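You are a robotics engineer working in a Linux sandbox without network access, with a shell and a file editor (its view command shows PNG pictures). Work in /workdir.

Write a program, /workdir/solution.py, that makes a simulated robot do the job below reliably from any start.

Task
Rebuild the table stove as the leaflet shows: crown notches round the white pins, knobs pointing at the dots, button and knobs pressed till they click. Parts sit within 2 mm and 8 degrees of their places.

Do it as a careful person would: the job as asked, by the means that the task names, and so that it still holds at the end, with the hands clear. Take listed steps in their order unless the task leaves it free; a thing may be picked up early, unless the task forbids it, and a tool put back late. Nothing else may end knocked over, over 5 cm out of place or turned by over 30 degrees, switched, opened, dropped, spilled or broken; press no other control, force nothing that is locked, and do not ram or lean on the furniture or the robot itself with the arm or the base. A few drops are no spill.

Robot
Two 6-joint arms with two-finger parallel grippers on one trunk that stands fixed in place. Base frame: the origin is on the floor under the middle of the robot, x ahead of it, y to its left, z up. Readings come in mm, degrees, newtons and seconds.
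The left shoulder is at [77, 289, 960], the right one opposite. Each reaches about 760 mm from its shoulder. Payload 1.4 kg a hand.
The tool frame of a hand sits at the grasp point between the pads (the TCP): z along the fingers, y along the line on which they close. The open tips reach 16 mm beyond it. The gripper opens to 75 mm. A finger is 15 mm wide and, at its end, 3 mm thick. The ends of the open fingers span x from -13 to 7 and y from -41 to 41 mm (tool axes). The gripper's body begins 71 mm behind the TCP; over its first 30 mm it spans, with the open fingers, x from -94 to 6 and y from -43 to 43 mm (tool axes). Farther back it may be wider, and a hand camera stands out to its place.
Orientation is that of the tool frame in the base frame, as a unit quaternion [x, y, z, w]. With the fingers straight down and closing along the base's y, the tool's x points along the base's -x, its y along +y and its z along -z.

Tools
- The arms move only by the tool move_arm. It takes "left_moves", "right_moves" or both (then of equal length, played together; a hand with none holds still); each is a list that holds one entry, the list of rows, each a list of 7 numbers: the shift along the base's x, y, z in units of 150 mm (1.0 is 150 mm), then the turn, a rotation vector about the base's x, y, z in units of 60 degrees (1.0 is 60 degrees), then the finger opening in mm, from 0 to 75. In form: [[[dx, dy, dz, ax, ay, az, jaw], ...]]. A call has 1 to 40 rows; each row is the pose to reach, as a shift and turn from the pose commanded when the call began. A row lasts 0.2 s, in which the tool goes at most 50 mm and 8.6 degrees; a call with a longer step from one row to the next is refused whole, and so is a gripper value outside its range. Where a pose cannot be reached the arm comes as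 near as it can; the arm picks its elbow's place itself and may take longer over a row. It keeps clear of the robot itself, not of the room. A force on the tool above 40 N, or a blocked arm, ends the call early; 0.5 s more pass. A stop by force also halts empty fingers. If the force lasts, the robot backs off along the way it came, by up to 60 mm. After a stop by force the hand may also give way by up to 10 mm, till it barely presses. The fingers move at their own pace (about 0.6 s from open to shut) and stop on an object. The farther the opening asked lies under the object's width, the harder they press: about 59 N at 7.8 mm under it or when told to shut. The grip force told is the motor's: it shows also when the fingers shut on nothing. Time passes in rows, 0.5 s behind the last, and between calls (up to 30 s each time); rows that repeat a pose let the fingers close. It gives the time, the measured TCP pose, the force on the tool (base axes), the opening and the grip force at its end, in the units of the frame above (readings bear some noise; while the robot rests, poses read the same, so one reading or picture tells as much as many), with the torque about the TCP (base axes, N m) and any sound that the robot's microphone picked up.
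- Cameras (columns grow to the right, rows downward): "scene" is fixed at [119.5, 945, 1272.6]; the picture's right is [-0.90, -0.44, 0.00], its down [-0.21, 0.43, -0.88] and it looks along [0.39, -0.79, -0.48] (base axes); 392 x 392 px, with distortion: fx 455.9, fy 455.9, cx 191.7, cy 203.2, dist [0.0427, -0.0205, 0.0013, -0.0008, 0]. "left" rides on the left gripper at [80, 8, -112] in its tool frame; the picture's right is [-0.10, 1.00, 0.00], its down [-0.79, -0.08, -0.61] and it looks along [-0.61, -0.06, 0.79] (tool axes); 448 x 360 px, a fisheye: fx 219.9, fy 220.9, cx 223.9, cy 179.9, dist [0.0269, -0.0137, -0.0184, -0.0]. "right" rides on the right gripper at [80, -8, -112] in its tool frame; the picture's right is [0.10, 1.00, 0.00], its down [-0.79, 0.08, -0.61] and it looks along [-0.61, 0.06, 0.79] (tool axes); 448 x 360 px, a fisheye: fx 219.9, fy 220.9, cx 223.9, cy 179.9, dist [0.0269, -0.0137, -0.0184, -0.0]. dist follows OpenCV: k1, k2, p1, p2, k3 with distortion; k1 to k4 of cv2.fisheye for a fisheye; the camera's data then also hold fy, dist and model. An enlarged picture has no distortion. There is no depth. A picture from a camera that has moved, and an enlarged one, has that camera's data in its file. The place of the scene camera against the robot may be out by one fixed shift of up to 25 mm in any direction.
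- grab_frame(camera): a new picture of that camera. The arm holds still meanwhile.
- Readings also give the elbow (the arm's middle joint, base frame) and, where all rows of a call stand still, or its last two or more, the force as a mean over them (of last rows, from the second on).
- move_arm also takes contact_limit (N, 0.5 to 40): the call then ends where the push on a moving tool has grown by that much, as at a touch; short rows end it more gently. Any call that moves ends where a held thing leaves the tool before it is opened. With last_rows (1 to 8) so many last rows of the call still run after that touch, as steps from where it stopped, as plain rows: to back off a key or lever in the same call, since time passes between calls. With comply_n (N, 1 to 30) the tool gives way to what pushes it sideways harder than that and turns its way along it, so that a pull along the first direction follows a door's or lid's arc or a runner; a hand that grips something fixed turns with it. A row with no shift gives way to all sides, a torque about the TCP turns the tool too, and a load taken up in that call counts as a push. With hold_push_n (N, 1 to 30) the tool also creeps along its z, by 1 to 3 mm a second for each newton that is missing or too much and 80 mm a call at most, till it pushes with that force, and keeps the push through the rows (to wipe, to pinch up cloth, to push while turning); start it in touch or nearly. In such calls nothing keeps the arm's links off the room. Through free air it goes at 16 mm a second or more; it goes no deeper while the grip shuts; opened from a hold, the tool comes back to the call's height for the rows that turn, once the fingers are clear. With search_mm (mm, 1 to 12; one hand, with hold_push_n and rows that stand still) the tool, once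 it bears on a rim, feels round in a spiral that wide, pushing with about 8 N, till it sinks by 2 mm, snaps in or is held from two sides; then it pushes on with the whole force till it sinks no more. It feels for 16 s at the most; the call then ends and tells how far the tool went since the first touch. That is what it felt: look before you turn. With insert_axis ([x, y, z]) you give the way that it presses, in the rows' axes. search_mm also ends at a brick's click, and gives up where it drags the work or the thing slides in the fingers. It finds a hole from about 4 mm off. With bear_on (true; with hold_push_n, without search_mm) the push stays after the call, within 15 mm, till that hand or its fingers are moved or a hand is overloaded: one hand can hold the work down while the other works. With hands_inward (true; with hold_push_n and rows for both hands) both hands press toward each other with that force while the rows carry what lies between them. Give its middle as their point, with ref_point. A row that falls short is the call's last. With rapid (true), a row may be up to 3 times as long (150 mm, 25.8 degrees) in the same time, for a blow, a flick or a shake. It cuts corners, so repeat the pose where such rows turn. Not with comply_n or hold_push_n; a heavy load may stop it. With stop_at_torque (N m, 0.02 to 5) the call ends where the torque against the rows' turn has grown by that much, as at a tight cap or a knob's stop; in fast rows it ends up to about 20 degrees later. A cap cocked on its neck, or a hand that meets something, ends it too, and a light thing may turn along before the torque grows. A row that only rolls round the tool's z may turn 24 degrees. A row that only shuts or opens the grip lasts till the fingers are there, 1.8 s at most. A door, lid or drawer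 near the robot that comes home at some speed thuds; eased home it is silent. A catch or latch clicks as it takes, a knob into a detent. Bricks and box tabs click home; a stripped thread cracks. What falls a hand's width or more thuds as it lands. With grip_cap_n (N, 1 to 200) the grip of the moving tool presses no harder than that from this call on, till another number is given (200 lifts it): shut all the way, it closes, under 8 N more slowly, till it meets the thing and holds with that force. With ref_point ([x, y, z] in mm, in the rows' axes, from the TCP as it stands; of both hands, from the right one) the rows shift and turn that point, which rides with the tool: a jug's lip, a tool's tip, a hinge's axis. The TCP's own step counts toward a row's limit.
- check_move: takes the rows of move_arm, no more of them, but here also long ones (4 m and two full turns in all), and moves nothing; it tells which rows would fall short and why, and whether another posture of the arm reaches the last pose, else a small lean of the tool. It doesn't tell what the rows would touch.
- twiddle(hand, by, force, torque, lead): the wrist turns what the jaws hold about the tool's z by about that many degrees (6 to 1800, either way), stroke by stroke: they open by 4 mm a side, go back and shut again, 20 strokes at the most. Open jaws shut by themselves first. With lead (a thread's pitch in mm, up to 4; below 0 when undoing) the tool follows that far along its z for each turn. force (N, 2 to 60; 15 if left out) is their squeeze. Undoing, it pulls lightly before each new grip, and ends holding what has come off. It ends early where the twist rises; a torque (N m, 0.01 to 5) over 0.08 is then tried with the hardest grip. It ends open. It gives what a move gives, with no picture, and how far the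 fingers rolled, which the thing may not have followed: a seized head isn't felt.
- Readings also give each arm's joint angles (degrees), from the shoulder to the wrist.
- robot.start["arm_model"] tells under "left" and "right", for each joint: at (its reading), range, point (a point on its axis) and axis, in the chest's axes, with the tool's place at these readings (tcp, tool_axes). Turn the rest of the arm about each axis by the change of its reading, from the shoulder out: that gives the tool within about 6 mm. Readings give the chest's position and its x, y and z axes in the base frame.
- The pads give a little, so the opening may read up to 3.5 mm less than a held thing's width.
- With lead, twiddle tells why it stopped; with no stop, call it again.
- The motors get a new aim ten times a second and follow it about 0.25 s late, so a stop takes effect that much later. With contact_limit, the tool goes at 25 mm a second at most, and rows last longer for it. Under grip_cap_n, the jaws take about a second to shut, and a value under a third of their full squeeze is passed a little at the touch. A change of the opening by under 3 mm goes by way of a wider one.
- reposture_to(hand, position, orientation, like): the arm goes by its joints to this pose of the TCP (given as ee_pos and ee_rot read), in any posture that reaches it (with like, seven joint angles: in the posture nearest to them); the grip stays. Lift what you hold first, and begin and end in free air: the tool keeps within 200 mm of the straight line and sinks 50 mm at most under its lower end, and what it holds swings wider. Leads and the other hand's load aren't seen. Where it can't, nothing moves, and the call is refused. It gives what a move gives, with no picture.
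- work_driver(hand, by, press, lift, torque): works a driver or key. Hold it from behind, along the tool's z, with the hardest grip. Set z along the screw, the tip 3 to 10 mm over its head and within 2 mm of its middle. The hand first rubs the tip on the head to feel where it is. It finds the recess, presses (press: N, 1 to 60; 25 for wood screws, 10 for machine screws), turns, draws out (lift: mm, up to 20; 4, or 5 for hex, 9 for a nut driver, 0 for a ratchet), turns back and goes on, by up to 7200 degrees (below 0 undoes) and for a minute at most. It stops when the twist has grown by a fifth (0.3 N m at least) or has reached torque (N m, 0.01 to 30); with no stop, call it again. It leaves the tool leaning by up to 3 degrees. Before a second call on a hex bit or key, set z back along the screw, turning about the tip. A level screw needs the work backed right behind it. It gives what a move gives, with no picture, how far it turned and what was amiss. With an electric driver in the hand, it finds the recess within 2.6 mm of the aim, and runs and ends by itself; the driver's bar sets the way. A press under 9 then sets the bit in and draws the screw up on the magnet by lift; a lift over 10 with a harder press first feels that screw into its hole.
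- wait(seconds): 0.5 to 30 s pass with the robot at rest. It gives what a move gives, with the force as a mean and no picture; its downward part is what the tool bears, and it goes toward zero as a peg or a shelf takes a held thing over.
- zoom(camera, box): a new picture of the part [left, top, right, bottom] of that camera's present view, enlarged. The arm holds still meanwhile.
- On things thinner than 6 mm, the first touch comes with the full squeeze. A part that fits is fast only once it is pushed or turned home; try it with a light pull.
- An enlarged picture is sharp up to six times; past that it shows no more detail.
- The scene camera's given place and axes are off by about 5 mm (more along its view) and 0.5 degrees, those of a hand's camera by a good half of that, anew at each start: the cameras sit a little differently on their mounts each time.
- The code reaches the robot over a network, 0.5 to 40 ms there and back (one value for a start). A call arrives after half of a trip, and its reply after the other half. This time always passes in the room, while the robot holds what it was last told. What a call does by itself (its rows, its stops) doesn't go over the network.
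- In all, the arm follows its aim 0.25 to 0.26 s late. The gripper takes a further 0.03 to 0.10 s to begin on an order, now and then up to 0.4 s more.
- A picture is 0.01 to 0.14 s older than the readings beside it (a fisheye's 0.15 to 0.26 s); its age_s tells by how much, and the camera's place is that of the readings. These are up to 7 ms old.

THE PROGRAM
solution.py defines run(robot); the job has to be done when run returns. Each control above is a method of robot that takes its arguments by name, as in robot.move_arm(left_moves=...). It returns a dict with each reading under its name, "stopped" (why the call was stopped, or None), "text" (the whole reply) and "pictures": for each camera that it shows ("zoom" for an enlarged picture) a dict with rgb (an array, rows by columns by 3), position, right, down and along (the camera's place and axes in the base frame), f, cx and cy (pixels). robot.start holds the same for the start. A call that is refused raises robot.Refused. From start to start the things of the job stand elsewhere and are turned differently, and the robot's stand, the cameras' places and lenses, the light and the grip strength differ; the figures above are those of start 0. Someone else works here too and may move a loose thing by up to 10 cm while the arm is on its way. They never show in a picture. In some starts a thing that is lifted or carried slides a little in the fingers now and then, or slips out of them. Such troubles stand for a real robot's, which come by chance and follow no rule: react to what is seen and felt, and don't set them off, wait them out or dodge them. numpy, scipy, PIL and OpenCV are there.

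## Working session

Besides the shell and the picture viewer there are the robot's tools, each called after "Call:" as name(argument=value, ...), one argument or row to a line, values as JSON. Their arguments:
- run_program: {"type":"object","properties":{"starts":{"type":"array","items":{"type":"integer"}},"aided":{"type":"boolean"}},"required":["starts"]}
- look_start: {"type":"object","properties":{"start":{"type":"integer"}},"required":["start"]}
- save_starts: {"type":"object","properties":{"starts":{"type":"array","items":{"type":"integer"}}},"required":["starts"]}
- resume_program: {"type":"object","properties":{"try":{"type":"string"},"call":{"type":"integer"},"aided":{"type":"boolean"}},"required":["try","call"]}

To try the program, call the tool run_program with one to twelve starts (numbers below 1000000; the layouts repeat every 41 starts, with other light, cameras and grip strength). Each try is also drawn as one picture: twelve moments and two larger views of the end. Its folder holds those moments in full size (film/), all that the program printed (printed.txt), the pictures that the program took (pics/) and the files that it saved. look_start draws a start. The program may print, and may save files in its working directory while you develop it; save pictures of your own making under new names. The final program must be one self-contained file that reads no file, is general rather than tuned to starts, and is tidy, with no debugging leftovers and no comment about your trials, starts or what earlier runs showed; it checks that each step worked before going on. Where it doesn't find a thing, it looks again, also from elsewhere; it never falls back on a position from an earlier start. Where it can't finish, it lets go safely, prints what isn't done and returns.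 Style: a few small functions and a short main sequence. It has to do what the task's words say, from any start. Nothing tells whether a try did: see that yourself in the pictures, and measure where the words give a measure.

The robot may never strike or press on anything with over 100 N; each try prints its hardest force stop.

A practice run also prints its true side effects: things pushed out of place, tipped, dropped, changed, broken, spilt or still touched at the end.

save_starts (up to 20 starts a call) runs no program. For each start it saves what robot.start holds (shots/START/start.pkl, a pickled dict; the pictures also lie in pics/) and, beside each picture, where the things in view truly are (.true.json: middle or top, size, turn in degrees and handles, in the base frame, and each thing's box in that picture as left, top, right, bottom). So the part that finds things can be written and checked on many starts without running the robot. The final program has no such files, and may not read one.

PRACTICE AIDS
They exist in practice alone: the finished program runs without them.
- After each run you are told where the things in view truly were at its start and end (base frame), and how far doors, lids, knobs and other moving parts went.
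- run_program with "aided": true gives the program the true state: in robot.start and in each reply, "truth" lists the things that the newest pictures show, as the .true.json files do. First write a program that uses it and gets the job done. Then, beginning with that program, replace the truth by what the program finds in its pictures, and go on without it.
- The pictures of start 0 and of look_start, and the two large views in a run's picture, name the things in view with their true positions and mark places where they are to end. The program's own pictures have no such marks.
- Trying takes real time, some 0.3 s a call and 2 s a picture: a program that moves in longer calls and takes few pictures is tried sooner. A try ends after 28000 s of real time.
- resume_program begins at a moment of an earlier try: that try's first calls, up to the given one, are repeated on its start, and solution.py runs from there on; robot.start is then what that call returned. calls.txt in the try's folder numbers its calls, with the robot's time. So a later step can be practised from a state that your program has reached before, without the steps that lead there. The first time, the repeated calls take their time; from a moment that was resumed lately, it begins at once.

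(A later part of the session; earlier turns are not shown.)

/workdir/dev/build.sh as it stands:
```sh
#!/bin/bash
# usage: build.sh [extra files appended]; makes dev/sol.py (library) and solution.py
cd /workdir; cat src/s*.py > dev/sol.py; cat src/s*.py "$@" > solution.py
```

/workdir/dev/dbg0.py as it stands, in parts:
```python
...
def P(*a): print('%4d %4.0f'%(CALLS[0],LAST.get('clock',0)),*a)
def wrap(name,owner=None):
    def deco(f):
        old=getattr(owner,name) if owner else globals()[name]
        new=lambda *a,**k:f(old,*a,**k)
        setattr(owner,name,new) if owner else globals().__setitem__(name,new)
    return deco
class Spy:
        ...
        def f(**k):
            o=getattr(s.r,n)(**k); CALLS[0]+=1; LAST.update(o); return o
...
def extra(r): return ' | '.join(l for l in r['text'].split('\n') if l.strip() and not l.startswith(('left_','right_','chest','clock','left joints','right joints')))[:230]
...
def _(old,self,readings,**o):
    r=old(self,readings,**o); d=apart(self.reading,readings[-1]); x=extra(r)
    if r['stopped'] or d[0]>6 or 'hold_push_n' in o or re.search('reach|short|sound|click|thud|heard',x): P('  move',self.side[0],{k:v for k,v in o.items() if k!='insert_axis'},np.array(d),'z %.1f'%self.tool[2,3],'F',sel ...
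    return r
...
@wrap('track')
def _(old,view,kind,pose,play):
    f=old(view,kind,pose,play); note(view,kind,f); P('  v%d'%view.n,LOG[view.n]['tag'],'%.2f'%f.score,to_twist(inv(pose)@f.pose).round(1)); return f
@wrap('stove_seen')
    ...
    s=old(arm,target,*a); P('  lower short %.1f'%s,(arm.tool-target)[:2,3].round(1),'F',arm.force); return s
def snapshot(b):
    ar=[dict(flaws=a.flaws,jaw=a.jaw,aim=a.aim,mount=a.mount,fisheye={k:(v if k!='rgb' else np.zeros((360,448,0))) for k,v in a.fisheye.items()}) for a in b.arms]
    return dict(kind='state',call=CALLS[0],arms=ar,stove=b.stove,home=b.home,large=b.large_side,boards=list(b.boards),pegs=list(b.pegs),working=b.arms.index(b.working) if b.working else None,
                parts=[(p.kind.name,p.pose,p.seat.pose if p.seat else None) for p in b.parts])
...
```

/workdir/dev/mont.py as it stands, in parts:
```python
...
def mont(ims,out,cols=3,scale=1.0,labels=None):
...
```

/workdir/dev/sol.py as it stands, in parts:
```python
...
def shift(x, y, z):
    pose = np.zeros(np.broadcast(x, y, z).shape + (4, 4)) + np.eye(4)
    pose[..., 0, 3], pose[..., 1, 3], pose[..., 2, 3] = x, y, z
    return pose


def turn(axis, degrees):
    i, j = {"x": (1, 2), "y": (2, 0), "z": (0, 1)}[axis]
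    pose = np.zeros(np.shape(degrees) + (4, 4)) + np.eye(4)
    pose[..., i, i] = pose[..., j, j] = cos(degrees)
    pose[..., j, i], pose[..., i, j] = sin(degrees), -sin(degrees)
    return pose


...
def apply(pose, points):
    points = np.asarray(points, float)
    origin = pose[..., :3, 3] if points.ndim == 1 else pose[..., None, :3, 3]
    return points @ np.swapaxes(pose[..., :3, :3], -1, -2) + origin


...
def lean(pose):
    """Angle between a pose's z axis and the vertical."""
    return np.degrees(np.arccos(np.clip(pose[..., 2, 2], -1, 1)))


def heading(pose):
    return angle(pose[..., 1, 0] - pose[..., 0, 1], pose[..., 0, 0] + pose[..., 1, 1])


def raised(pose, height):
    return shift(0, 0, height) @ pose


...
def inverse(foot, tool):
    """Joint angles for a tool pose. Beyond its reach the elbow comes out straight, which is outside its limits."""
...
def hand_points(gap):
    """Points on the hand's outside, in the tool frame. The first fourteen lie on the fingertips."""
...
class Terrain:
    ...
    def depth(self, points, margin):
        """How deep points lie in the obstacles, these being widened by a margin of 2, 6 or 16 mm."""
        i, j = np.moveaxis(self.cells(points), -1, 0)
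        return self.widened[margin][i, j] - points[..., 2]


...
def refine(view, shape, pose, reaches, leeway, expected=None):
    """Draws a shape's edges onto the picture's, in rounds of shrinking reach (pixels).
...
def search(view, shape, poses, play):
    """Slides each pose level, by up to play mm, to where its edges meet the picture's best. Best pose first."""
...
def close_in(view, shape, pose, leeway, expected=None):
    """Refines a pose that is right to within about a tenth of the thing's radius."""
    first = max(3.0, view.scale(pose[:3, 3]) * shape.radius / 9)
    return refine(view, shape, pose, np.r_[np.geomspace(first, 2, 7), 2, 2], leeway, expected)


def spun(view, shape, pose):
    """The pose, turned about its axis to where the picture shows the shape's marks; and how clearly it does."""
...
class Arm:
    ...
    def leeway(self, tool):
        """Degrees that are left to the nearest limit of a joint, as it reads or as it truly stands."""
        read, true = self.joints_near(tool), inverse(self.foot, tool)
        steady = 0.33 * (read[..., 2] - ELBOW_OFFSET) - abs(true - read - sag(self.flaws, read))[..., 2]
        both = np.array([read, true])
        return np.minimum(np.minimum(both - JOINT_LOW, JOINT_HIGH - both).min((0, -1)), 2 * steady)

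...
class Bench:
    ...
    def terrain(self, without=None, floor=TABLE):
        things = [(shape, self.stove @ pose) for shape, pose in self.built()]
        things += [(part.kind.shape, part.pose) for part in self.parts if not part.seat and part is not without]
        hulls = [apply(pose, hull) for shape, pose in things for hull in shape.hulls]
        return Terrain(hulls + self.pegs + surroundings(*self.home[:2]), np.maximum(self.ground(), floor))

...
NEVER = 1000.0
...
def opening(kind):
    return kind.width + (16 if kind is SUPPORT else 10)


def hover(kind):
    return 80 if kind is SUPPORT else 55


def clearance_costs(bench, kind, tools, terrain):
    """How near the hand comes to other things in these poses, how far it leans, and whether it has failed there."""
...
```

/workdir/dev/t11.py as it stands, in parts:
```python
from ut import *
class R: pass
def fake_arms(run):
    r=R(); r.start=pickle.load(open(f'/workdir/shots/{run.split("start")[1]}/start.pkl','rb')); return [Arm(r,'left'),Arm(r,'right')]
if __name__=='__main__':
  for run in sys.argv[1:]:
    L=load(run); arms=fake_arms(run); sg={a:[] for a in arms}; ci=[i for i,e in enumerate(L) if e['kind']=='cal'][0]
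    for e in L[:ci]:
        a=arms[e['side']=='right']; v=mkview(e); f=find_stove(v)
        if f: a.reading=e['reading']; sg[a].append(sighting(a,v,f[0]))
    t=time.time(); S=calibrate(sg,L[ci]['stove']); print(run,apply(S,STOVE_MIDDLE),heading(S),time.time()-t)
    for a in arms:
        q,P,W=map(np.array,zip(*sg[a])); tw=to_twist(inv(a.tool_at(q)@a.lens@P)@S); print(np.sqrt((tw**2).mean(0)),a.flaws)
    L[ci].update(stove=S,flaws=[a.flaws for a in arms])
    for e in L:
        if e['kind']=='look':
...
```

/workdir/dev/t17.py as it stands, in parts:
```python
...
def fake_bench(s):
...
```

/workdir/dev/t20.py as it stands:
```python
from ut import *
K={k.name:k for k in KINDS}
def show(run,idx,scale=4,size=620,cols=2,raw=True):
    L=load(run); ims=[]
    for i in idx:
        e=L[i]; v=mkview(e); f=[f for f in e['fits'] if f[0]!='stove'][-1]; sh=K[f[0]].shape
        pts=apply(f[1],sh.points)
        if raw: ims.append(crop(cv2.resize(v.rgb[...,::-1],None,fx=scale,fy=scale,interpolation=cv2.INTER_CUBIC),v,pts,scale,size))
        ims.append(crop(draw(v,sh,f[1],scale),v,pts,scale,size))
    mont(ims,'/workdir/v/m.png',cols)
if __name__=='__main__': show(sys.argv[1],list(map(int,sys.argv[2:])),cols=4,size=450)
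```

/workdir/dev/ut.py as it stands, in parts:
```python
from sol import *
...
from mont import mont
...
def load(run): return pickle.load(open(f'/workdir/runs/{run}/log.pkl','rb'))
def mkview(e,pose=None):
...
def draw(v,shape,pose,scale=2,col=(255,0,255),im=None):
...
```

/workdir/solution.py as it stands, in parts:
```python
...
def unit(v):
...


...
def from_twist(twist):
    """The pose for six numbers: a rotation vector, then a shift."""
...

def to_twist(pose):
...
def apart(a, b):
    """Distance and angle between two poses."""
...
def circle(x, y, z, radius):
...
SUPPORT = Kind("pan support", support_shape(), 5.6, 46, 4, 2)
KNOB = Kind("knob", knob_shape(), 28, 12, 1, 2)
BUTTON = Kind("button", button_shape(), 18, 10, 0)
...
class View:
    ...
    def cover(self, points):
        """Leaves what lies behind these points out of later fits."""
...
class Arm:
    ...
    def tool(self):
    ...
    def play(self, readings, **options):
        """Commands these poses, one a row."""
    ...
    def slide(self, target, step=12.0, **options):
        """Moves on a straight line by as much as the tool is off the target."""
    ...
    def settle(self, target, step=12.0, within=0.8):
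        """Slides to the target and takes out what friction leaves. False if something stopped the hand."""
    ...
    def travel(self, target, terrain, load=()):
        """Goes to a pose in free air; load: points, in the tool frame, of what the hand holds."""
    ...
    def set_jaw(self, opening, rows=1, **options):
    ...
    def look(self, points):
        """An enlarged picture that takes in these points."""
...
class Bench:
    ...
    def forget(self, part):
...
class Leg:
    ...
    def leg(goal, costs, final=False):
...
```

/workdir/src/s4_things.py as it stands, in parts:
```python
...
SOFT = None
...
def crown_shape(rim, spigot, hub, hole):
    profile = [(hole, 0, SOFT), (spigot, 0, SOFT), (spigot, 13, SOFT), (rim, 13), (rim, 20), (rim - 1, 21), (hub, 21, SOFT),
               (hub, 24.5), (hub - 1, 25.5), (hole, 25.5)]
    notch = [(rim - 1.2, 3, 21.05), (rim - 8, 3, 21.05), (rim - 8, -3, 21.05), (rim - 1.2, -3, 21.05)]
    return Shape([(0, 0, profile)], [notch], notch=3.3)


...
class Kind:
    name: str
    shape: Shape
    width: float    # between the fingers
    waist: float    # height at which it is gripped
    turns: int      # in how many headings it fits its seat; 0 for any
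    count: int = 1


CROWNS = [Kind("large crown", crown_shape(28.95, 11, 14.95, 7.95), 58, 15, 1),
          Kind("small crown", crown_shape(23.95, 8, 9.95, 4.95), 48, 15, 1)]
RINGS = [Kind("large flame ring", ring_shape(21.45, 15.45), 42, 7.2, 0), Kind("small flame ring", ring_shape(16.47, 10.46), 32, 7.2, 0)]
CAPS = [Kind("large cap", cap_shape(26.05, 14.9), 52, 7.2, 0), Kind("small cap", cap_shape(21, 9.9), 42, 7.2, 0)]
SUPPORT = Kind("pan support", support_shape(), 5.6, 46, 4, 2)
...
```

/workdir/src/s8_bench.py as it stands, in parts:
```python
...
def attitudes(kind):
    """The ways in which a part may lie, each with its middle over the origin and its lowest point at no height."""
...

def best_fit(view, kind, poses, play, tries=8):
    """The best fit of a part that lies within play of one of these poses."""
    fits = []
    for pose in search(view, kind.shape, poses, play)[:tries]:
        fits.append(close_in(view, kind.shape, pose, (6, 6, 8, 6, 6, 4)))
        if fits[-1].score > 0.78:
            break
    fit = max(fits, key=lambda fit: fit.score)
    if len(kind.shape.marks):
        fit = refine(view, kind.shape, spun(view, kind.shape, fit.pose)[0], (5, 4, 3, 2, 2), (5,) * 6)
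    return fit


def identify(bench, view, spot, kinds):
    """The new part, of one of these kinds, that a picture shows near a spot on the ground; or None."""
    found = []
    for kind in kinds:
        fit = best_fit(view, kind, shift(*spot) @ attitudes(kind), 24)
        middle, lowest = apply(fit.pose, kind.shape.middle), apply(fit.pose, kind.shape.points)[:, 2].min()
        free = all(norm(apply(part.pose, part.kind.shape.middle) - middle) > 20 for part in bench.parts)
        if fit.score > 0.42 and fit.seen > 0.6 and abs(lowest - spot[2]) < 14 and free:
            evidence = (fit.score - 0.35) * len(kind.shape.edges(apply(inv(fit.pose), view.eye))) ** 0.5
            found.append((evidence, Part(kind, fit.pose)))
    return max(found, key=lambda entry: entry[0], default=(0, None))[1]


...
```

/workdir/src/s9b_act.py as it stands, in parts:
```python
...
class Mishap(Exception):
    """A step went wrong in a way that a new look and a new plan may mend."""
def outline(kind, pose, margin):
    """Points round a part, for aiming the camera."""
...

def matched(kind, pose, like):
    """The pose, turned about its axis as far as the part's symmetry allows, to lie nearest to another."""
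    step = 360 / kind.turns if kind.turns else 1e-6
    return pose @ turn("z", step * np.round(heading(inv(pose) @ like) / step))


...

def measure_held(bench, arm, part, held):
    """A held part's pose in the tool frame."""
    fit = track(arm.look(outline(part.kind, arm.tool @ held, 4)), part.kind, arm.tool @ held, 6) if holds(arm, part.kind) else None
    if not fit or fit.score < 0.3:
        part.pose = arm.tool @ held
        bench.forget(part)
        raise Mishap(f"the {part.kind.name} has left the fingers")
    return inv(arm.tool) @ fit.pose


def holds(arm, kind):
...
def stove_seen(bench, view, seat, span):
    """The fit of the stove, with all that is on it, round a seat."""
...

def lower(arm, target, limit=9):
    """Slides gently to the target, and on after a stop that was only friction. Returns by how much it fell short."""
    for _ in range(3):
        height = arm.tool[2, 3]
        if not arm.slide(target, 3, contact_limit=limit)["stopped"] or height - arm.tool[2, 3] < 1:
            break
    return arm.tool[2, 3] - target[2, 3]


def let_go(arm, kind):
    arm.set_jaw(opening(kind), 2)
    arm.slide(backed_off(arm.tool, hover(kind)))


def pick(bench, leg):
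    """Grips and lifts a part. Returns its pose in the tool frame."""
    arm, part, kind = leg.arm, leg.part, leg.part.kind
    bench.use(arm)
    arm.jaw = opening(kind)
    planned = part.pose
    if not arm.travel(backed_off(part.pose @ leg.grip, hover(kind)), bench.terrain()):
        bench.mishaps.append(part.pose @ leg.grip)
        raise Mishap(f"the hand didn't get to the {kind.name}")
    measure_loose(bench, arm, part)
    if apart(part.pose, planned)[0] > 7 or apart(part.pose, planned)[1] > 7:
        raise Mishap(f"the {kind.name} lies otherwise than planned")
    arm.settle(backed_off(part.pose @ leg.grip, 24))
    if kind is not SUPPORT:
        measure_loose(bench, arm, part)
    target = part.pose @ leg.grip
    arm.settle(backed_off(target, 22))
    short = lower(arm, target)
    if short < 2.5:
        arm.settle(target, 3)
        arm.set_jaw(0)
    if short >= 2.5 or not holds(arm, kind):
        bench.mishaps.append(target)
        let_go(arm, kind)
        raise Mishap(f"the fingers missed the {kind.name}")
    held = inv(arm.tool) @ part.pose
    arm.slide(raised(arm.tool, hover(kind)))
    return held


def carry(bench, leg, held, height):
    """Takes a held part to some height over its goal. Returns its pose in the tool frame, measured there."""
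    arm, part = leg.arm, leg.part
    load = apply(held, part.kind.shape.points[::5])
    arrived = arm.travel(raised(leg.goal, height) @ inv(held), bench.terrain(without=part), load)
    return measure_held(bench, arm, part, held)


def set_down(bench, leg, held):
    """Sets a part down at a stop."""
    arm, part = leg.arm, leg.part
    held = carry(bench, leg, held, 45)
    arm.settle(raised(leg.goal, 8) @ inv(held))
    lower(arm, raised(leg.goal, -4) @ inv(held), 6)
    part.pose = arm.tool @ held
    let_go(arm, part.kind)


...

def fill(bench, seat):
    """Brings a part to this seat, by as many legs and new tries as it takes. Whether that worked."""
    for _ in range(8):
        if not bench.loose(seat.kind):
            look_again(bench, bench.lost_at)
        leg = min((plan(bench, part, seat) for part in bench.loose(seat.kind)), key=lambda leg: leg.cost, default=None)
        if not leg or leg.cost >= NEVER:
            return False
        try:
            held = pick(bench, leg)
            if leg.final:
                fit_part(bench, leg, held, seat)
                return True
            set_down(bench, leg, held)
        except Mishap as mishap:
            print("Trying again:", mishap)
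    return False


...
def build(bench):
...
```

```bash
cd /workdir/dev; cat > t21.py <<'E'
from t17 import *
for s,name in ((0,'small cap'),(14,'small crown'),(18,'small cap'),(19,'small cap'),(30,'small cap'),(24,'large flame ring')):
    b=fake_bench(s); p=[p for p in b.parts if p.kind.name==name][0]; k=p.kind; T=b.terrain(without=p); arm=b.arms[1]; print(s,name,p.pose[:3,3].round())
    for tilt in (35,40,45,48,50,52,54,56):
        tools=p.pose@turn('z',np.arange(0,360,5.))@shift(0,0,k.waist)@turn('y',180-tilt)@shift(-3,0,-12)
        lw=arm.leeway(tools); lw2=arm.leeway(raised(tools,hover(k))); c=clearance_costs(b,k,tools,T); i=(np.minimum(lw,lw2)-(c>=NEVER)*5).argmax()
        tips=apply(tools[i],hand_points(opening(k))[:14]); rest=apply(tools[i],hand_points(opening(k))[14:])
        print('  ',tilt,'leeway %.1f %.1f cost %.1f'%(lw[i],lw2[i],c[i]),'tips %.1f rest %.1f'%(T.depth(tips,2).max(),T.depth(rest,6).max()),T.depth(rest,6).argmax()+14,inverse(arm.foot,tools[i]).round())
E
python3 t21.py; python3 -c "
from sol import *
print([(i,p.tolist()) for i,p in enumerate(hand_points(50))][12:30:2], len(hand_points(50)))"
```

```text
0 small cap [ 747. -171.  740.]
   35 leeway -15.2 -15.2 cost 5.3 tips -1.7 rest -8.0 22 [ 14.  88.  14.  49. -19.  29.]
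   40 leeway -15.2 -15.2 cost 15.7 tips -1.7 rest -2.9 24 [ 14.  89.  14.  42. -19.  24.]
   45 leeway -15.2 -15.2 cost 31.1 tips -1.6 rest -1.1 24 [ 15.  90.  14.  38. -25.  27.]
   48 leeway -15.2 -15.2 cost 7.5 tips -1.7 rest -13.0 49 [ 15.  91.  14.  32. -22.  22.]
   50 leeway -15.2 -15.2 cost 25.1 tips -1.7 rest -1.8 53 [ 16.  91.  14.  32. -27.  26.]
   52 leeway 3.3 2.2 cost 15.9 tips -1.7 rest -2.9 49 [11. 83. 32. 13. -2.  1.]
   54 leeway 10.6 10.5 cost 1000.0 tips -1.7 rest 2.5 53 [11. 80. 40.  6. -2.  1.]
   56 leeway 16.0 16.5 cost 1000.0 tips -1.7 rest 8.4 53 [11. 78. 45.  1. -2.  1.]
14 small crown [ 735. -152.  740.]
   35 leeway -15.2 -15.2 cost 5.3 tips -9.7 rest -35.1 14 [ 15.  87.  14.  50. -19.  30.]
   40 leeway -15.2 -15.2 cost 6.0 tips -9.6 rest -33.3 54 [ 16.  88.  14.  45. -22.  29.]
   45 leeway -15.2 -15.2 cost 6.9 tips -9.6 rest -18.7 54 [ 17.  89.  14.  39. -25.  28.]
   48 leeway -15.2 -15.2 cost 7.5 tips -9.6 rest -9.9 54 [ 17.  89.  14.  35. -27.  27.]
   50 leeway 5.2 2.1 cost 4.9 tips -9.6 rest -23.9 49 [13. 81. 34. 15. -2.  2.]
   52 leeway 12.3 10.7 cost 5.7 tips -9.6 rest -18.9 49 [13. 78. 41.  9. -2.  2.]
   54 leeway 17.8 17.0 cost 6.8 tips -9.7 rest -13.5 53 [13. 76. 47.  3. -2.  2.]
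   56 leeway 22.3 22.0 cost 7.9 tips -9.7 rest -7.6 53 [13. 75. 51. -2. -2.  2.]
18 small cap [709. -77. 740.]
   35 leeway -15.2 -15.2 cost 1000.0 tips 132.5 rest 132.0 22 [ 24.  87.  14.  96. -31. 121.]
   40 leeway -15.2 -15.2 cost 1000.0 tips 133.0 rest 128.6 14 [ 25.  88.  14.  96. -37. 118.]
   45 leeway -15.2 -15.2 cost 1000.0 tips 138.4 rest 130.4 14 [ 26.  89.  14.  95. -42. 115.]
   48 leeway 2.3 -0.9 cost 1000.0 tips 79.4 rest 30.5 16 [19. 82. 31. 18. -1.  1.]
   50 leeway 10.4 9.0 cost 1000.0 tips 79.3 rest 20.4 14 [19. 79. 39. 11. -1.  1.]
   52 leeway 16.4 15.7 cost 1000.0 tips 79.2 rest 22.8 50 [19. 77. 45.  6. -1.  1.]
   54 leeway 21.2 21.1 cost 1000.0 tips 79.1 rest 27.8 50 [19. 75. 50.  1. -1.  1.]
   56 leeway 25.2 25.6 cost 1000.0 tips 78.9 rest 32.9 50 [19. 74. 54. -4. -1.  1.]
19 small cap [ 747. -183.  740.]
   35 leeway -15.2 -15.2 cost 2.3 tips -1.7 rest -27.1 14 [  7.  88.  14.  47.  16. -24.]
   40 leeway -15.2 -15.2 cost 3.4 tips -1.7 rest -11.5 18 [  6.  89.  14.  42.  18. -23.]
   45 leeway -15.2 -15.2 cost 4.5 tips -1.6 rest -8.5 18 [  6.  90.  14.  36.  21. -22.]
   48 leeway -15.2 -15.2 cost 9.1 tips -1.7 rest -4.1 54 [  5.  91.  14.  32.  22. -22.]
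   50 leeway -4.6 -8.7 cost 5.9 tips -1.7 rest -8.0 49 [ 9. 86. 24. 19.  1. -1.]
   52 leeway 6.0 5.1 cost 15.9 tips -1.7 rest -2.9 49 [ 9. 82. 35. 11.  1. -1.]
   54 leeway 12.6 12.5 cost 1000.0 tips -1.7 rest 2.5 53 [ 9. 79. 42.  5.  1. -1.]
   56 leeway 17.7 18.2 cost 1000.0 tips -1.7 rest 8.4 53 [ 9. 78. 47. -0.  1. -1.]
30 small cap [708. -80. 740.]
   35 leeway -15.2 -15.2 cost 5.3 tips -1.7 rest -8.0 22 [ 22.  88.  14.  48. -19.  29.]
   40 leeway -15.2 -15.2 cost 6.0 tips -1.7 rest -17.3 54 [ 21.  89.  14.  40. -15.  18.]
   45 leeway -15.2 -15.2 cost 17.1 tips -1.6 rest -2.8 54 [ 22.  90.  14.  34. -17.  17.]
   48 leeway 4.9 2.2 cost 18.9 tips -1.7 rest -2.5 50 [19. 81. 34. 17. -1.  1.]
   50 leeway 12.3 10.9 cost 1000.0 tips -1.7 rest 2.5 50 [19. 78. 41. 11. -1.  1.]
   52 leeway 17.9 17.3 cost 1000.0 tips -1.7 rest 7.6 50 [19. 76. 47.  5. -1.  1.]
   54 leeway 22.5 22.4 cost 1000.0 tips -1.7 rest 13.0 54 [19. 75. 52. -0. -1.  1.]
   56 leeway 26.4 26.8 cost 1000.0 tips -1.7 rest 18.9 54 [19. 74. 55. -5. -1.  1.]
24 large flame ring [ 707. -147.  748.]
   35 leeway -15.2 -15.2 cost 6.3 tips -0.4 rest -18.4 54 [ 17.  87.  14.  95. -29.  82.]
   40 leeway -15.2 -15.2 cost 11.1 tips -0.3 rest -5.7 54 [ 18.  87.  14.  94. -33.  83.]
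   45 leeway -15.2 -15.2 cost 4.9 tips -1.0 rest -22.2 30 [ 19.  87.  14.  86. -36.  71.]
   48 leeway -15.2 -15.2 cost 4.2 tips -1.5 rest -24.4 14 [ 20.  87.  14.  81. -38.  65.]
   50 leeway -15.2 -15.2 cost 4.9 tips -1.4 rest -23.7 14 [ 20.  87.  14.  80. -40.  65.]
   52 leeway -15.2 -15.2 cost 5.8 tips -1.4 rest -23.1 14 [ 21.  87.  14.  79. -42.  65.]
   54 leeway -15.2 -15.2 cost 6.4 tips -1.4 rest -21.7 22 [ 21.  88.  14.  78. -43.  65.]
   56 leeway -15.2 -15.2 cost 6.8 tips -1.4 rest -20.0 22 [ 22.  88.  14.  77. -45.  65.]
[(12, [-7.0, 28.0, 2.0]), (14, [7.0, 32.0, -15.0]), (16, [-16.0, 32.0, -15.0]), (18, [7.0, 39.0, -35.0]), (20, [-31.0, 39.0, -35.0]), (22, [7.0, 51.0, -60.0]), (24, [-35.0, 51.0, -60.0]), (26, [-72.0, 51.0, -60.0]), (28, [6.0, -50.0, -71.0])] 56
```

```bash
cd /workdir/dev; python3 -c "
from t20 import *
ims=[]
for run,i in (('015_start9',59),('015_start9',58),('015_start9',52),('015_start9',65),('015_start4',47),('015_start4',57),('015_start4',61),('015_start4',64)):
    e=load(run)[i]; v=mkview(e); f=e['fits'][0]; sh=K[f[0]].shape
    ims.append(draw(v,sh,f[1],1.0)); print(i,f[2],spun(v,sh,f[1])[1],heading(inv(f[1])@spun(v,sh,f[1])[0]))
mont(ims,'/workdir/v/m.png',4)
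"
```

```text
59 0.7541791518330363 0.48707259726106644 -14.000000000000014
58 0.8683921142235287 0.6073482263240533 -1.5274607603645977e-15
52 0.7795057343514185 0.05371597237078979 20.000000000000004
65 0.8487249284403953 0.7193159671878598 4.017326312627085e-18
47 0.8019481004876149 0.25099294719390397 -1.2468549536015985e-18
57 0.8443189235394386 0.6966614055173532 2.0772921880255264e-15
61 0.7841985884703708 0.7021370571513986 -1.5604166959180076e-17
64 0.6379326054231167 0.8034833935550145 7.129057970706734e-18
```

View /workdir/v/m.png

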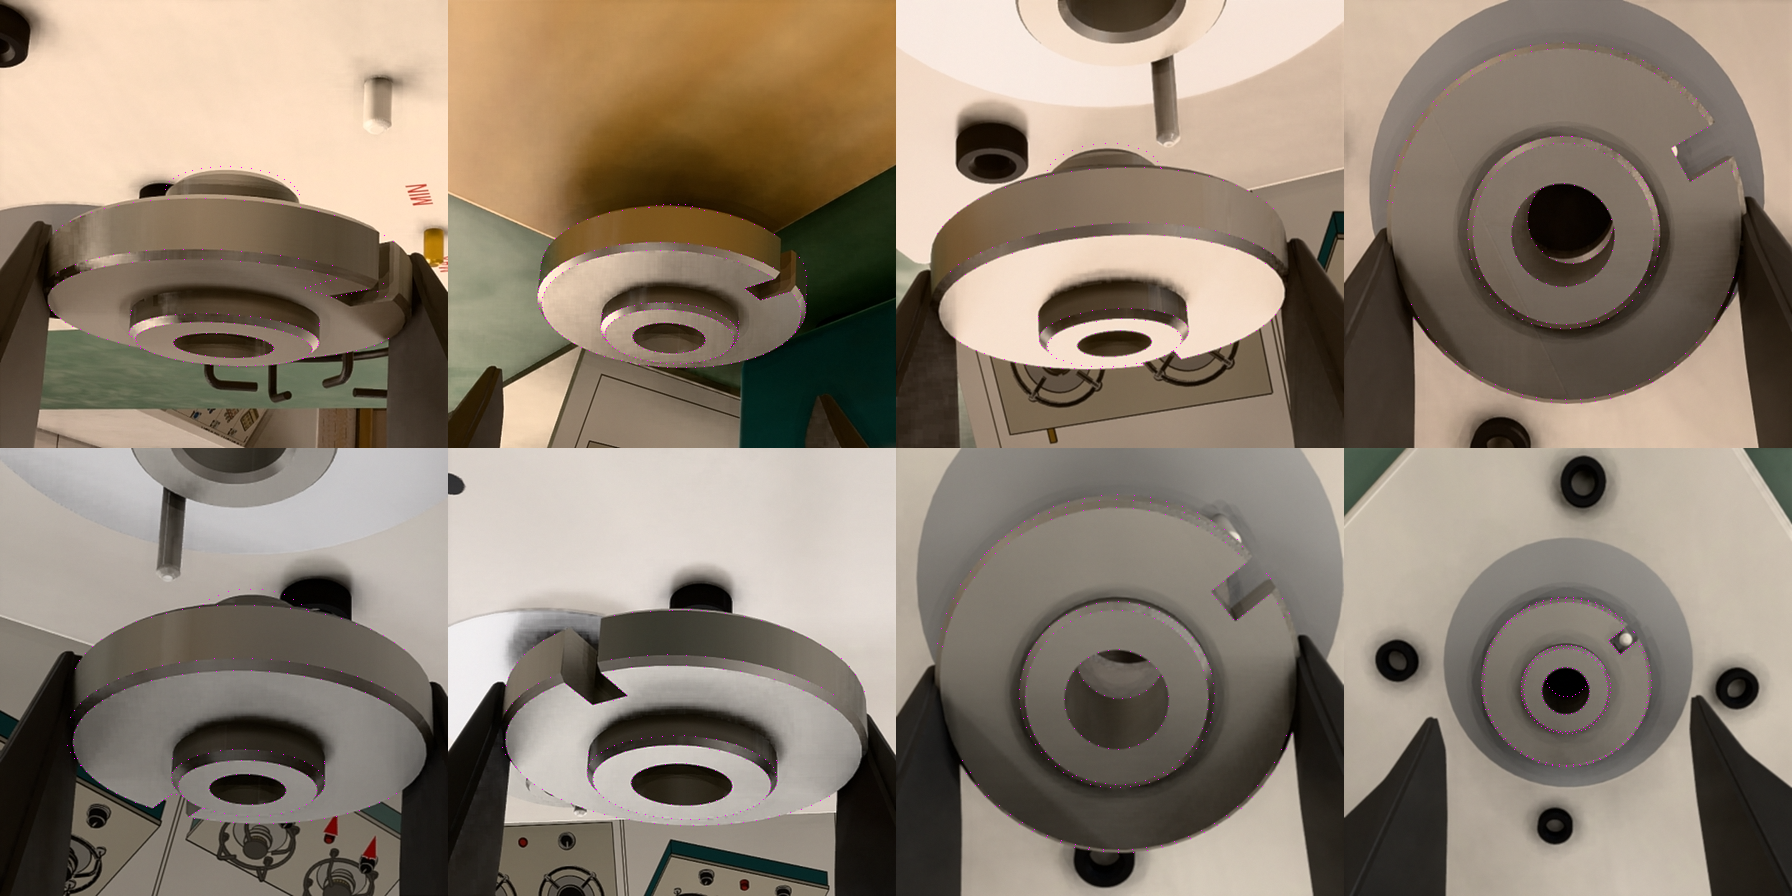

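```bash
cd /workdir
python3 - <<'E'
s=open('src/s4_things.py').read()
s=s.replace("profile = [(hole, 0, SOFT), (spigot, 0, SOFT), (spigot, 13, SOFT), (rim, 13), (rim, 20), (rim - 1, 21), (hub, 21, SOFT),\n               (hub, 24.5), (hub - 1, 25.5), (hole, 25.5)]",
"profile = [(hole, 0, SOFT), (spigot - 1.5, 0, SOFT), (spigot, 1.5, SOFT), (spigot, 13, SOFT), (rim, 13), (rim, 20),\n               (rim - 1, 21), (hub, 21, SOFT), (hub, 24.5), (hub - 1, 25.5), (hole, 25.5)]")
open('src/s4_things.py','w').write(s)
s=open('src/s8_bench.py').read()
a=s.index("def best_fit"); b=s.index("def identify")
s=s[:a]+'''def best_fit(view, kind, poses, play, tries=8):
    """The best fit of a part that lies within play of one of these poses. In doubt it is taken to lie level."""
    def merit(fit):
        return fit.score - 0.1 * (lean(fit.pose) > 5)

    ranked, fits = search(view, kind.shape, poses, play), []
    for pose in [pose for pose in ranked if lean(pose) < 4][:1] + ranked[:tries]:
        fits.append(close_in(view, kind.shape, pose, (6, 6, kind.spin_leeway, 6, 6, 4)))
        if merit(fits[-1]) > 0.74:
            break
    return max(fits, key=merit)


def headed(view, kind, fit, least):
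    """The fit, turned to where the picture shows the part's notch or pointer, if it shows that clearly enough."""
    pose, clarity = spun(view, kind.shape, fit.pose) if kind.turns == 1 else (None, -1)
    return refine(view, kind.shape, pose, (4, 3, 2, 2), (5,) * 6) if clarity >= least else fit


'''+s[b:]
s=s.replace("fit = best_fit(view, kind, shift(*spot) @ attitudes(kind), 24)","fit = headed(view, kind, best_fit(view, kind, shift(*spot) @ attitudes(kind), 24), 0)")
open('src/s8_bench.py','w').write(s)
s=open('src/s4_things.py').read()
s=s.replace("    count: int = 1\n","""    count: int = 1

    @property
    def spin_leeway(self):
        \"\"\"How far a fit may turn the part about its axis. A notch or pointer is too small to be found that way.\"\"\"
        return 6 if self.turns > 1 else 0.03
""")
open('src/s4_things.py','w').write(s)
E
grep -n "hold_push" -A3 runs/015_start4/printed.txt | cut -c1-330 | head -24; sed -n 276,283p runs/015_start4/calls.txt | cut -c1-300
```

```text
80: 252  429   move l {'hold_push_n': 10, 'search_mm': 4} [13.52  0.52] z 828.4 F [1.4 0.3 3.4] the left tool went since the first touch: [5.3, -1.3, -12.2] | stopped in row 2 (left hand): it sank and bears again, or is held from two sides; the commanded pose is now the measured one
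81- 255  432   v80 seated 0.79 [ 0.1  1.  -0.   0.1 -0.   3.9]
82- 255  432   v80 stove 0.64 [ 0.   0.  -0.1 -1.5  0.4  2.4]
83-   seated? large crown 0.79 [-0.01 -0.01 -0.46  0.49  0.36  0.52]
--
95: 279  474   move r {'hold_push_n': 10, 'search_mm': 4} [2.8  4.96] z 848.5 F [-1.3 -0.3  7.7] the right tool went since the first touch: [-0.1, -0.8, 0.5]
96- 280  475   move r {} [13.95  2.52] z 840.4 F [-0.9 -0.5  3.6] 
97- 281  477   move r {} [28.91  0.49] z 886.4 F [-3.  -2.2 -0.6] 
98- 282  477   v87 seated 0.80 [-2.4  6.3 -0.   1.2  0.1  2.4]
--
114: 310  519   move r {'hold_push_n': 10, 'search_mm': 4} [4.05 4.63] z 848.5 F [-2.6 -1.2  8.2] the right tool went since the first touch: [0.7, -0.8, 0.0]
115- 311  520   move r {} [3.05 5.11] z 850.1 F [0.2 0.3 0.8] right hand out of reach, approached as far as the arm can: row 1 (row 1: the arm can't take that pose from this posture; short by 0.0 mm and 5.0 degrees)
116- 312  522   move r {} [27.51  0.38] z 884.0 F [ 0.4  0.  -1.6] 
117- 313  522   v94 seated 0.35 [-11.8   1.1  -0.    2.1   0.3   0.4]
--
145: 368  608   move l {'hold_push_n': 10, 'search_mm': 4} [4.6 2.2] z 842.9 F [-8.7  5.6 11.8] the left tool went since the first touch: [1.1, 0.4, -2.3]
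146- 369  610   move l {} [1.9  2.55] z 845.5 F [ 0.4  0.6 -0.1] left hand out of reach, approached as far as the arm can: row 1 (row 1: the arm can't take that pose from this posture; short by 0.0 mm and 3.0 degrees)
147- 370  612   move l {} [13.19  0.32] z 890.4 F [-1.1  0.4 -1.9] 
148- 371  612   v115 seated 0.71 [ 1.9 -0.8 -0.  -3.3  1.4  6.6]
--
188: 453  732   move r {'hold_push_n': 10, 'search_mm': 4} [5.3  0.82] z 846.8 F [-6.1 -2.   6.9] the right tool went since the first touch: [0.3, 0.1, 0.0]
189- 454  733   move r {} [9.02 1.09] z 843.2 F [ 0.4 -0.3  0.3] 
190- 455  734   move r {} [12.45  0.35] z 894.9 F [-1.2 -0.2 -1.5] 
191- 456  734   v135 seated 0.93 [-0.2  0.7  0.   1.2 -0.   1.7]
276 454.7 s move_arm
277 456.0 s move_arm
278 457.2 s move_arm
279 474.4 s move_arm
280 475.3 s move_arm
281 476.9 s move_arm
282 476.9 s zoom
283 478.6 s move_arm
```

```bash
cd /workdir; python3 - <<'E'
s=open('src/s9b_act.py').read()
a=s.index("def matched"); b=s.index("def measure_held")
s=s[:a]+'''def matched(pose, like, turns=0):
    """The pose, turned about its axis by steps of a full turn / turns, or freely, to lie nearest to another."""
    step = 360 / turns if turns else 1e-6
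    return pose @ turn("z", step * np.round(heading(inv(pose) @ like) / step))


def track(view, kind, pose, play, anyhow=False):
    """Fits a part that should lie within play of a pose; with anyhow, it may lie there in another attitude."""
    fit = close_in(view, kind.shape, pose, (4, 4, kind.spin_leeway, 3, 3, 3))
    if fit.score < 0.72:
        tilts = from_twist(np.array([(a, b, 0, 0, 0, 0) for a in (0, -9, 9) for b in (0, -9, 9)], float))
        fit = max(fit, best_fit(view, kind, pose @ tilts, play), key=lambda fit: fit.score)
    if fit.score < 0.62 and anyhow:
        spot = np.r_[apply(pose, kind.shape.middle)[:2], apply(pose, kind.shape.points)[:, 2].min()]
        fit = max(fit, best_fit(view, kind, shift(*spot) @ attitudes(kind), play, 14), key=lambda fit: fit.score)
    fit.pose = matched(fit.pose, pose, kind.turns * (kind.turns > 1))
    return headed(view, kind, fit, 0.2)


def measure_loose(bench, arm, part):
    """Measures a part from close by. Raises Mishap, with the part forgotten, if it isn't where it lay."""
    fit = track(arm.look(outline(part.kind, part.pose, 12)), part.kind, part.pose, 15, anyhow=True)
    if fit.score < 0.42:
        bench.forget(part)
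        raise Mishap(f"the {part.kind.name} is not where it lay")
    part.pose = fit.pose


'''+s[b:]
a=s.index("def lower"); b=s.index("def let_go")
s=s[:a]+'''def lower(arm, target):
    """Slides gently to the target, till it is there or something holds the hand up. Returns by how much it fell short."""
    for _ in range(4):
        height = arm.tool[2, 3]
        arm.slide(target, 4, contact_limit=16)
        if apart(arm.tool, target)[0] < 0.9 or height - arm.tool[2, 3] < 0.5 < arm.tool[2, 3] - target[2, 3] - 1:
            break
    return arm.tool[2, 3] - target[2, 3]


'''+s[b:]
s=s.replace('''    short = lower(arm, target)
    if short < 2.5:
        arm.settle(target, 3)
        arm.set_jaw(0)
    if short >= 2.5 or not holds(arm, kind):
''','''    reached = lower(arm, target) < 2.5
    if reached:
        arm.set_jaw(0)
    if not reached or not holds(arm, kind):
''')
s=s.replace("    lower(arm, raised(leg.goal, -4) @ inv(held), 6)\n","    arm.slide(raised(leg.goal, -3) @ inv(held), 3)\n")
a=s.index("def aim"); b=s.index("def fill")
s=s[:a]+'''def cover(view, kind, pose):
    for hull in kind.shape.hulls[:-1 if kind is SUPPORT else None]:
        view.cover(apply(pose, hull))


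def aim(bench, leg, held, seat):
    """Brings a held part right over its seat. Returns its pose in the tool frame, and the tool's for the seated part."""
    arm, goal = leg.arm, inv(bench.stove) @ leg.goal
    for _ in range(4):
        held = measure_held(bench, arm, leg.part, held)
        view = arm.look(apply(bench.stove @ seat.pose, circle(0, 0, 0, 95)))
        cover(view, seat.kind, arm.tool @ held)
        stove = stove_seen(bench, view, seat, 130)
        if stove.score < 0.25:
            raise Mishap("the stove is not where it stood")
        target = stove.pose @ goal @ inv(held)
        distance, turned = apart(arm.tool, raised(target, seat.depth + 4))
        arm.settle(raised(target, seat.depth + 4), 8, 0.5)
        if distance < 5 and turned < 2:
            break
    return held, target


def insert(arm, target, seat):
    """Lowers a part into its seat; where it catches on the rim, tries all round. Whether it went in."""
    for x, y, _ in np.vstack([np.zeros(3), circle(0, 0, 0, 1.6)[::3], circle(0, 0, 0, 3.2)[1::2]]):
        if x or y:
            arm.settle(shift(x, y, seat.depth + 1.5) @ target, 4, 0.5)
        arm.slide(shift(x, y, max(seat.depth - 7, -2)) @ target, 2.5)
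        if arm.tool[2, 3] - target[2, 3] < seat.depth - 3:
            return True
    return False


def press(arm, target, seat):
    """Pushes a part home, a knob or the button till it clicks. Whether that worked."""
    if seat.kind not in (KNOB, BUTTON):
        return lower(arm, raised(target, -1)) < 3
    start = arm.aim
    for depth in range(2, 36, 2):
        reply = arm.play(np.array([raised(start, -depth)] * 2))
        print("press", depth, (arm.tool - target)[:3, 3], arm.force, [k for k in reply if not k.startswith(("left", "right"))], extra(reply))
        if "click" in reply["text"] or reply["stopped"]:
            break
    arm.play(np.array([raised(arm.aim, depth - 6)] * 2))
    return "click" in reply["text"]


def seated(bench, arm, part, seat):
    """Measures a part that was let go over its seat. Whether it sits there."""
    kind = part.kind
    view = arm.look(outline(kind, bench.stove @ seat.pose, 45))
    fit = track(view, kind, part.pose, 6)
    cover(view, kind, fit.pose)
    goal = stove_seen(bench, view, seat, 130).pose @ seat.pose
    part.pose = fit.pose
    error = to_twist(inv(goal) @ matched(fit.pose, goal, kind.turns))
    off, ray = apply(fit.pose, kind.shape.middle) - apply(goal, kind.shape.middle), unit(view.eye - goal[:3, 3])
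    print("   seated?", kind.name, round(fit.score, 2), error, "across %.1f along %.1f" % (norm(np.cross(off, ray)), off @ ray))
    return fit.score > 0.3 and norm(error[:2]) < 5 and abs(error[2]) < 6 and norm(np.cross(off, ray)) < 1.8 and abs(off @ ray) < 4


def fit_part(bench, leg, held, seat):
    """Sets a held part into its seat and checks it there."""
    arm, part = leg.arm, leg.part
    carry(bench, leg, held, seat.depth + 25)
    held, target = aim(bench, leg, held, seat)
    home = insert(arm, target, seat) and press(arm, target, seat)
    part.pose = arm.tool @ held
    let_go(arm, part.kind)
    if not seated(bench, arm, part, seat):
        raise Mishap(f"the {part.kind.name} doesn't sit right")
    part.seat = seat


'''+s[b:]
s=s.replace('''    arrived = arm.travel(raised(leg.goal, height) @ inv(held), bench.terrain(without=part), load)
    return measure_held(bench, arm, part, held)
''','''    arm.travel(raised(leg.goal, height) @ inv(held), bench.terrain(without=part), load)
''').replace("    held = carry(bench, leg, held, 45)\n","    carry(bench, leg, held, 45)\n    held = measure_held(bench, arm, part, held)\n")
open('src/s9b_act.py','w').write(s)
s=open('dev/dbg0.py').read()
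s=s.replace("""def _(old,view,kind,pose,play):
    f=old(view,kind,pose,play);""","""def _(old,view,kind,pose,play,**k):
    f=old(view,kind,pose,play,**k);""")
s=s.replace("def snapshot","""@wrap('insert')
def _(old,arm,target,seat):
    n=CALLS[0]; r=old(arm,target,seat); P('  insert',r,'calls',CALLS[0]-n,(arm.tool-target)[:3,3].round(1),'F',arm.force); return r
def snapshot""")
s=s.replace("d[0]>6 or","d[0]>12 or")
open('dev/dbg0.py','w').write(s)
E
cat > dev/resume.py <<'E'
# usage: resume.py run call [python to edit st]; writes solution.py that resumes from the last state at or before this call
import sys,pickle,base64,subprocess,numpy as np
L=pickle.load(open(f'/workdir/runs/{sys.argv[1]}/log.pkl','rb')); st=[e for e in L if e['kind']=='state' and e['call']<=int(sys.argv[2])][-1]
if len(sys.argv)>3: exec(sys.argv[3])
open('/workdir/dev/res.py','w').write('import base64\nRESUME=pickle.loads(base64.b64decode(%r))\n'%base64.b64encode(pickle.dumps(st)))
subprocess.run(['/workdir/dev/build.sh','dev/dbg0.py','dev/res.py']); print('call',st['call'],[(n,p[:3,3].round().tolist(),s is not None) for n,p,s in st['parts']])
E
python3 dev/resume.py 015_start4 513 "
S=np.eye(4); S[1,3]=-88
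st['parts']=[(n,p,S if n=='pan support' and p[1,3]<100 else s) for n,p,s in st['parts']]"
```

```text
call 513 [('large flame ring', [551.0, 170.0, 828.0], True), ('large crown', [553.0, 170.0, 806.0], True), ('small cap', [555.0, -7.0, 831.0], True), ('button', [466.0, -349.0, 745.0], False), ('large cap', [552.0, 169.0, 831.0], True), ('pan support', [553.0, -6.0, 801.0], True), ('knob', [442.0, -138.0, 747.0], False), ('knob', [355.0, -264.0, 745.0], False), ('small crown', [554.0, -9.0, 806.0], True), ('pan support', [636.0, 460.0, 740.0], False), ('small flame ring', [552.0, -3.0, 829.0], True)]
```

Call:
resume_program(
  try="015_start4",
  call=513,
)

```text
start 4: the program ran to its end; ended at 1111 s after 285 calls; force stops 0; side effects: none; picture: runs/016_start4/film.png
truly, at the start (base frame, mm): table stove middle [535.0, 80.0, 784.0], turned -90.0 degrees; large burner crown middle [620.0, -234.0, 761.0], turned 171.0 degrees; large flame ring middle [407.0, -447.0, 745.0], turned 88.0 degrees; large stove cap middle [339.0, -83.0, 746.0], turned -173.0 degrees; stove pan support middle [640.0, 462.0, 771.0], turned 150.0 degrees; small burner crown middle [583.0, -350.0, 761.0], turned -74.0 degrees; small flame ring middle [345.0, -205.0, 745.0], turned 63.0 degrees; small stove cap middle [478.0, -279.0, 754.0], turned 14.0 degrees; stove pan support middle [397.0, 370.0, 775.0], turned 163.0 degrees; stove knob middle [444.0, -140.0, 758.0], turned -169.0 degrees; stove knob middle [354.0, -265.0, 755.0], turned 16.0 degrees; spark button middle [468.0, -348.0, 756.0], turned -135.0 degrees; burner board middle [510.0, -245.0, 747.0], turned -90.0 degrees
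truly, at the end (base frame, mm): table stove middle [535.0, 80.0, 784.0], turned -90.0 degrees; large burner crown middle [552.0, 166.0, 822.0], turned -81.0 degrees; large flame ring middle [381.0, -484.0, 745.0], turned 97.0 degrees; large stove cap middle [340.0, -74.0, 746.0], turned -174.0 degrees; stove pan support middle [554.0, 168.0, 829.0], turned 90.0 degrees; small burner crown middle [552.0, -8.0, 817.0], turned -91.0 degrees; small flame ring middle [542.0, 59.0, 807.0], turned -70.0 degrees; small stove cap middle [576.0, 43.0, 808.0], turned 103.0 degrees; stove pan support middle [550.0, -18.0, 829.0], turned -180.0 degrees; stove knob middle [442.0, -11.0, 818.0], turned -83.0 degrees; stove knob middle [471.0, -5.0, 816.0], turned -84.0 degrees; spark button middle [468.0, -348.0, 756.0], turned -135.0 degrees; burner board middle [510.0, -245.0, 747.0], turned -90.0 degrees; support board middle [516.0, 391.0, 744.0], turned -91.0 degrees
35 -4.42] [-2.1  1.3 19.7] ['stopped', 'text', 'clock', 'chest position', 'chest axes', 'pictures'] 
 764 1068   move l {} [12.61  0.51] z 821.9 F [-1.8 -0.9 20.5] 
press 22 [-0.52  1.55 -4.7 ] [-1.8 -0.9 20.5] ['stopped', 'text', 'clock', 'chest position', 'chest axes', 'pictures'] 
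 765 1069   move l {} [14.49  0.56] z 821.8 F [-2.3  0.  24.6] 
press 24 [-0.42  1.45 -4.78] [-2.3  0.  24.6] ['stopped', 'text', 'clock', 'chest position', 'chest axes', 'pictures'] 
 766 1070   move l {} [15.98  0.56] z 821.4 F [-4.3  0.4 25.3] 
press 26 [-0.62  1.54 -5.28] [-4.3  0.4 25.3] ['stopped', 'text', 'clock', 'chest position', 'chest axes', 'pictures'] 
 767 1071   move l {} [16.76  0.6 ] z 820.0 F [-4.3  1.1 27.7] 
press 28 [-1.4   2.43 -6.58] [-4.3  1.1 27.7] ['stopped', 'text', 'clock', 'chest position', 'chest axes', 'pictures'] 
 768 1072   move l {} [16.34  0.81] z 817.5 F [-4.8  1.7 27.3] 
press 30 [-1.68  2.82 -9.12] [-4.8  1.7 27.3] ['stopped', 'text', 'clock', 'chest position', 'chest axes', 'pictures'] 
 769 1073   move l {} [17.19  0.83] z 816.4 F [-6.5  1.5 29.1] 
press 32 [ -1.49   2.62 -10.21] [-6.5  1.5 29.1] ['stopped', 'text', 'clock', 'chest position', 'chest axes', 'pictures'] 
 770 1074   move l {} [17.94  0.95] z 815.0 F [-6.7  1.9 28.1] 
press 34 [ -2.37   3.4  -11.63] [-6.7  1.9 28.1] ['stopped', 'text', 'clock', 'chest position', 'chest axes', 'pictures'] 
 774 1077   v56 seated 0.73 [-0.  -0.5  1.9 -0.2 -0.1  3.7]
 774 1077   v56 stove 0.24 [-0.3  0.5 -1.4 -8.   2.3  3.6]
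   seated? knob 0.73 [ 0.19 -1.09  2.62  8.2  -4.33  0.41] across 8.4 along -3.6
Trying again: the knob doesn't sit right
 774 1077 LEG knob right cost 0.7 tilt 7 [439.  -9. 807.] -> [439.  -7. 803.] final
 778 1088   v58 measure_loose 0.72 [ 0.3  0.9  0.6 -2.1  2.6 -4.5]
 782 1091   v59 measure_loose 0.74 [ 0.1 -0.   0.  -0.1  0.6 -0.1]
 789 1098   lower short 0.7 [0.3 0.7] F [-0.5 -0.8  0.1]
 791 1100   move r {} [3.32 0.24] z 880.3 F [ 0.3  0.3 -0.6] heard: pop
 791 1100   gap 28.2 off [ 0.1 -0.2  0.1  0.3  0.7 -0.5]
 793 1102   v60 measure_held 0.76 [ 0.4  0.1 -0.  -2.4 -1.2  0.1]
 794 1102   v61 stove 0.20 [  0.2   0.4  -0.1 -13.1  -3.2   0.1]
Trying again: the stove is not where it stood
 794 1102 LEG knob right cost 0.7 tilt 15 [436.  -6. 802.] -> [439.  -7. 803.] final
 796 1104   v63 measure_loose 0.73 [20.  21.9  9.3 -0.3  0.4  7.6]
Trying again: the knob lies otherwise than planned
Not done: the knob and what follows it.
 END calls 798 pics 50 real 1401 cpu 33
```

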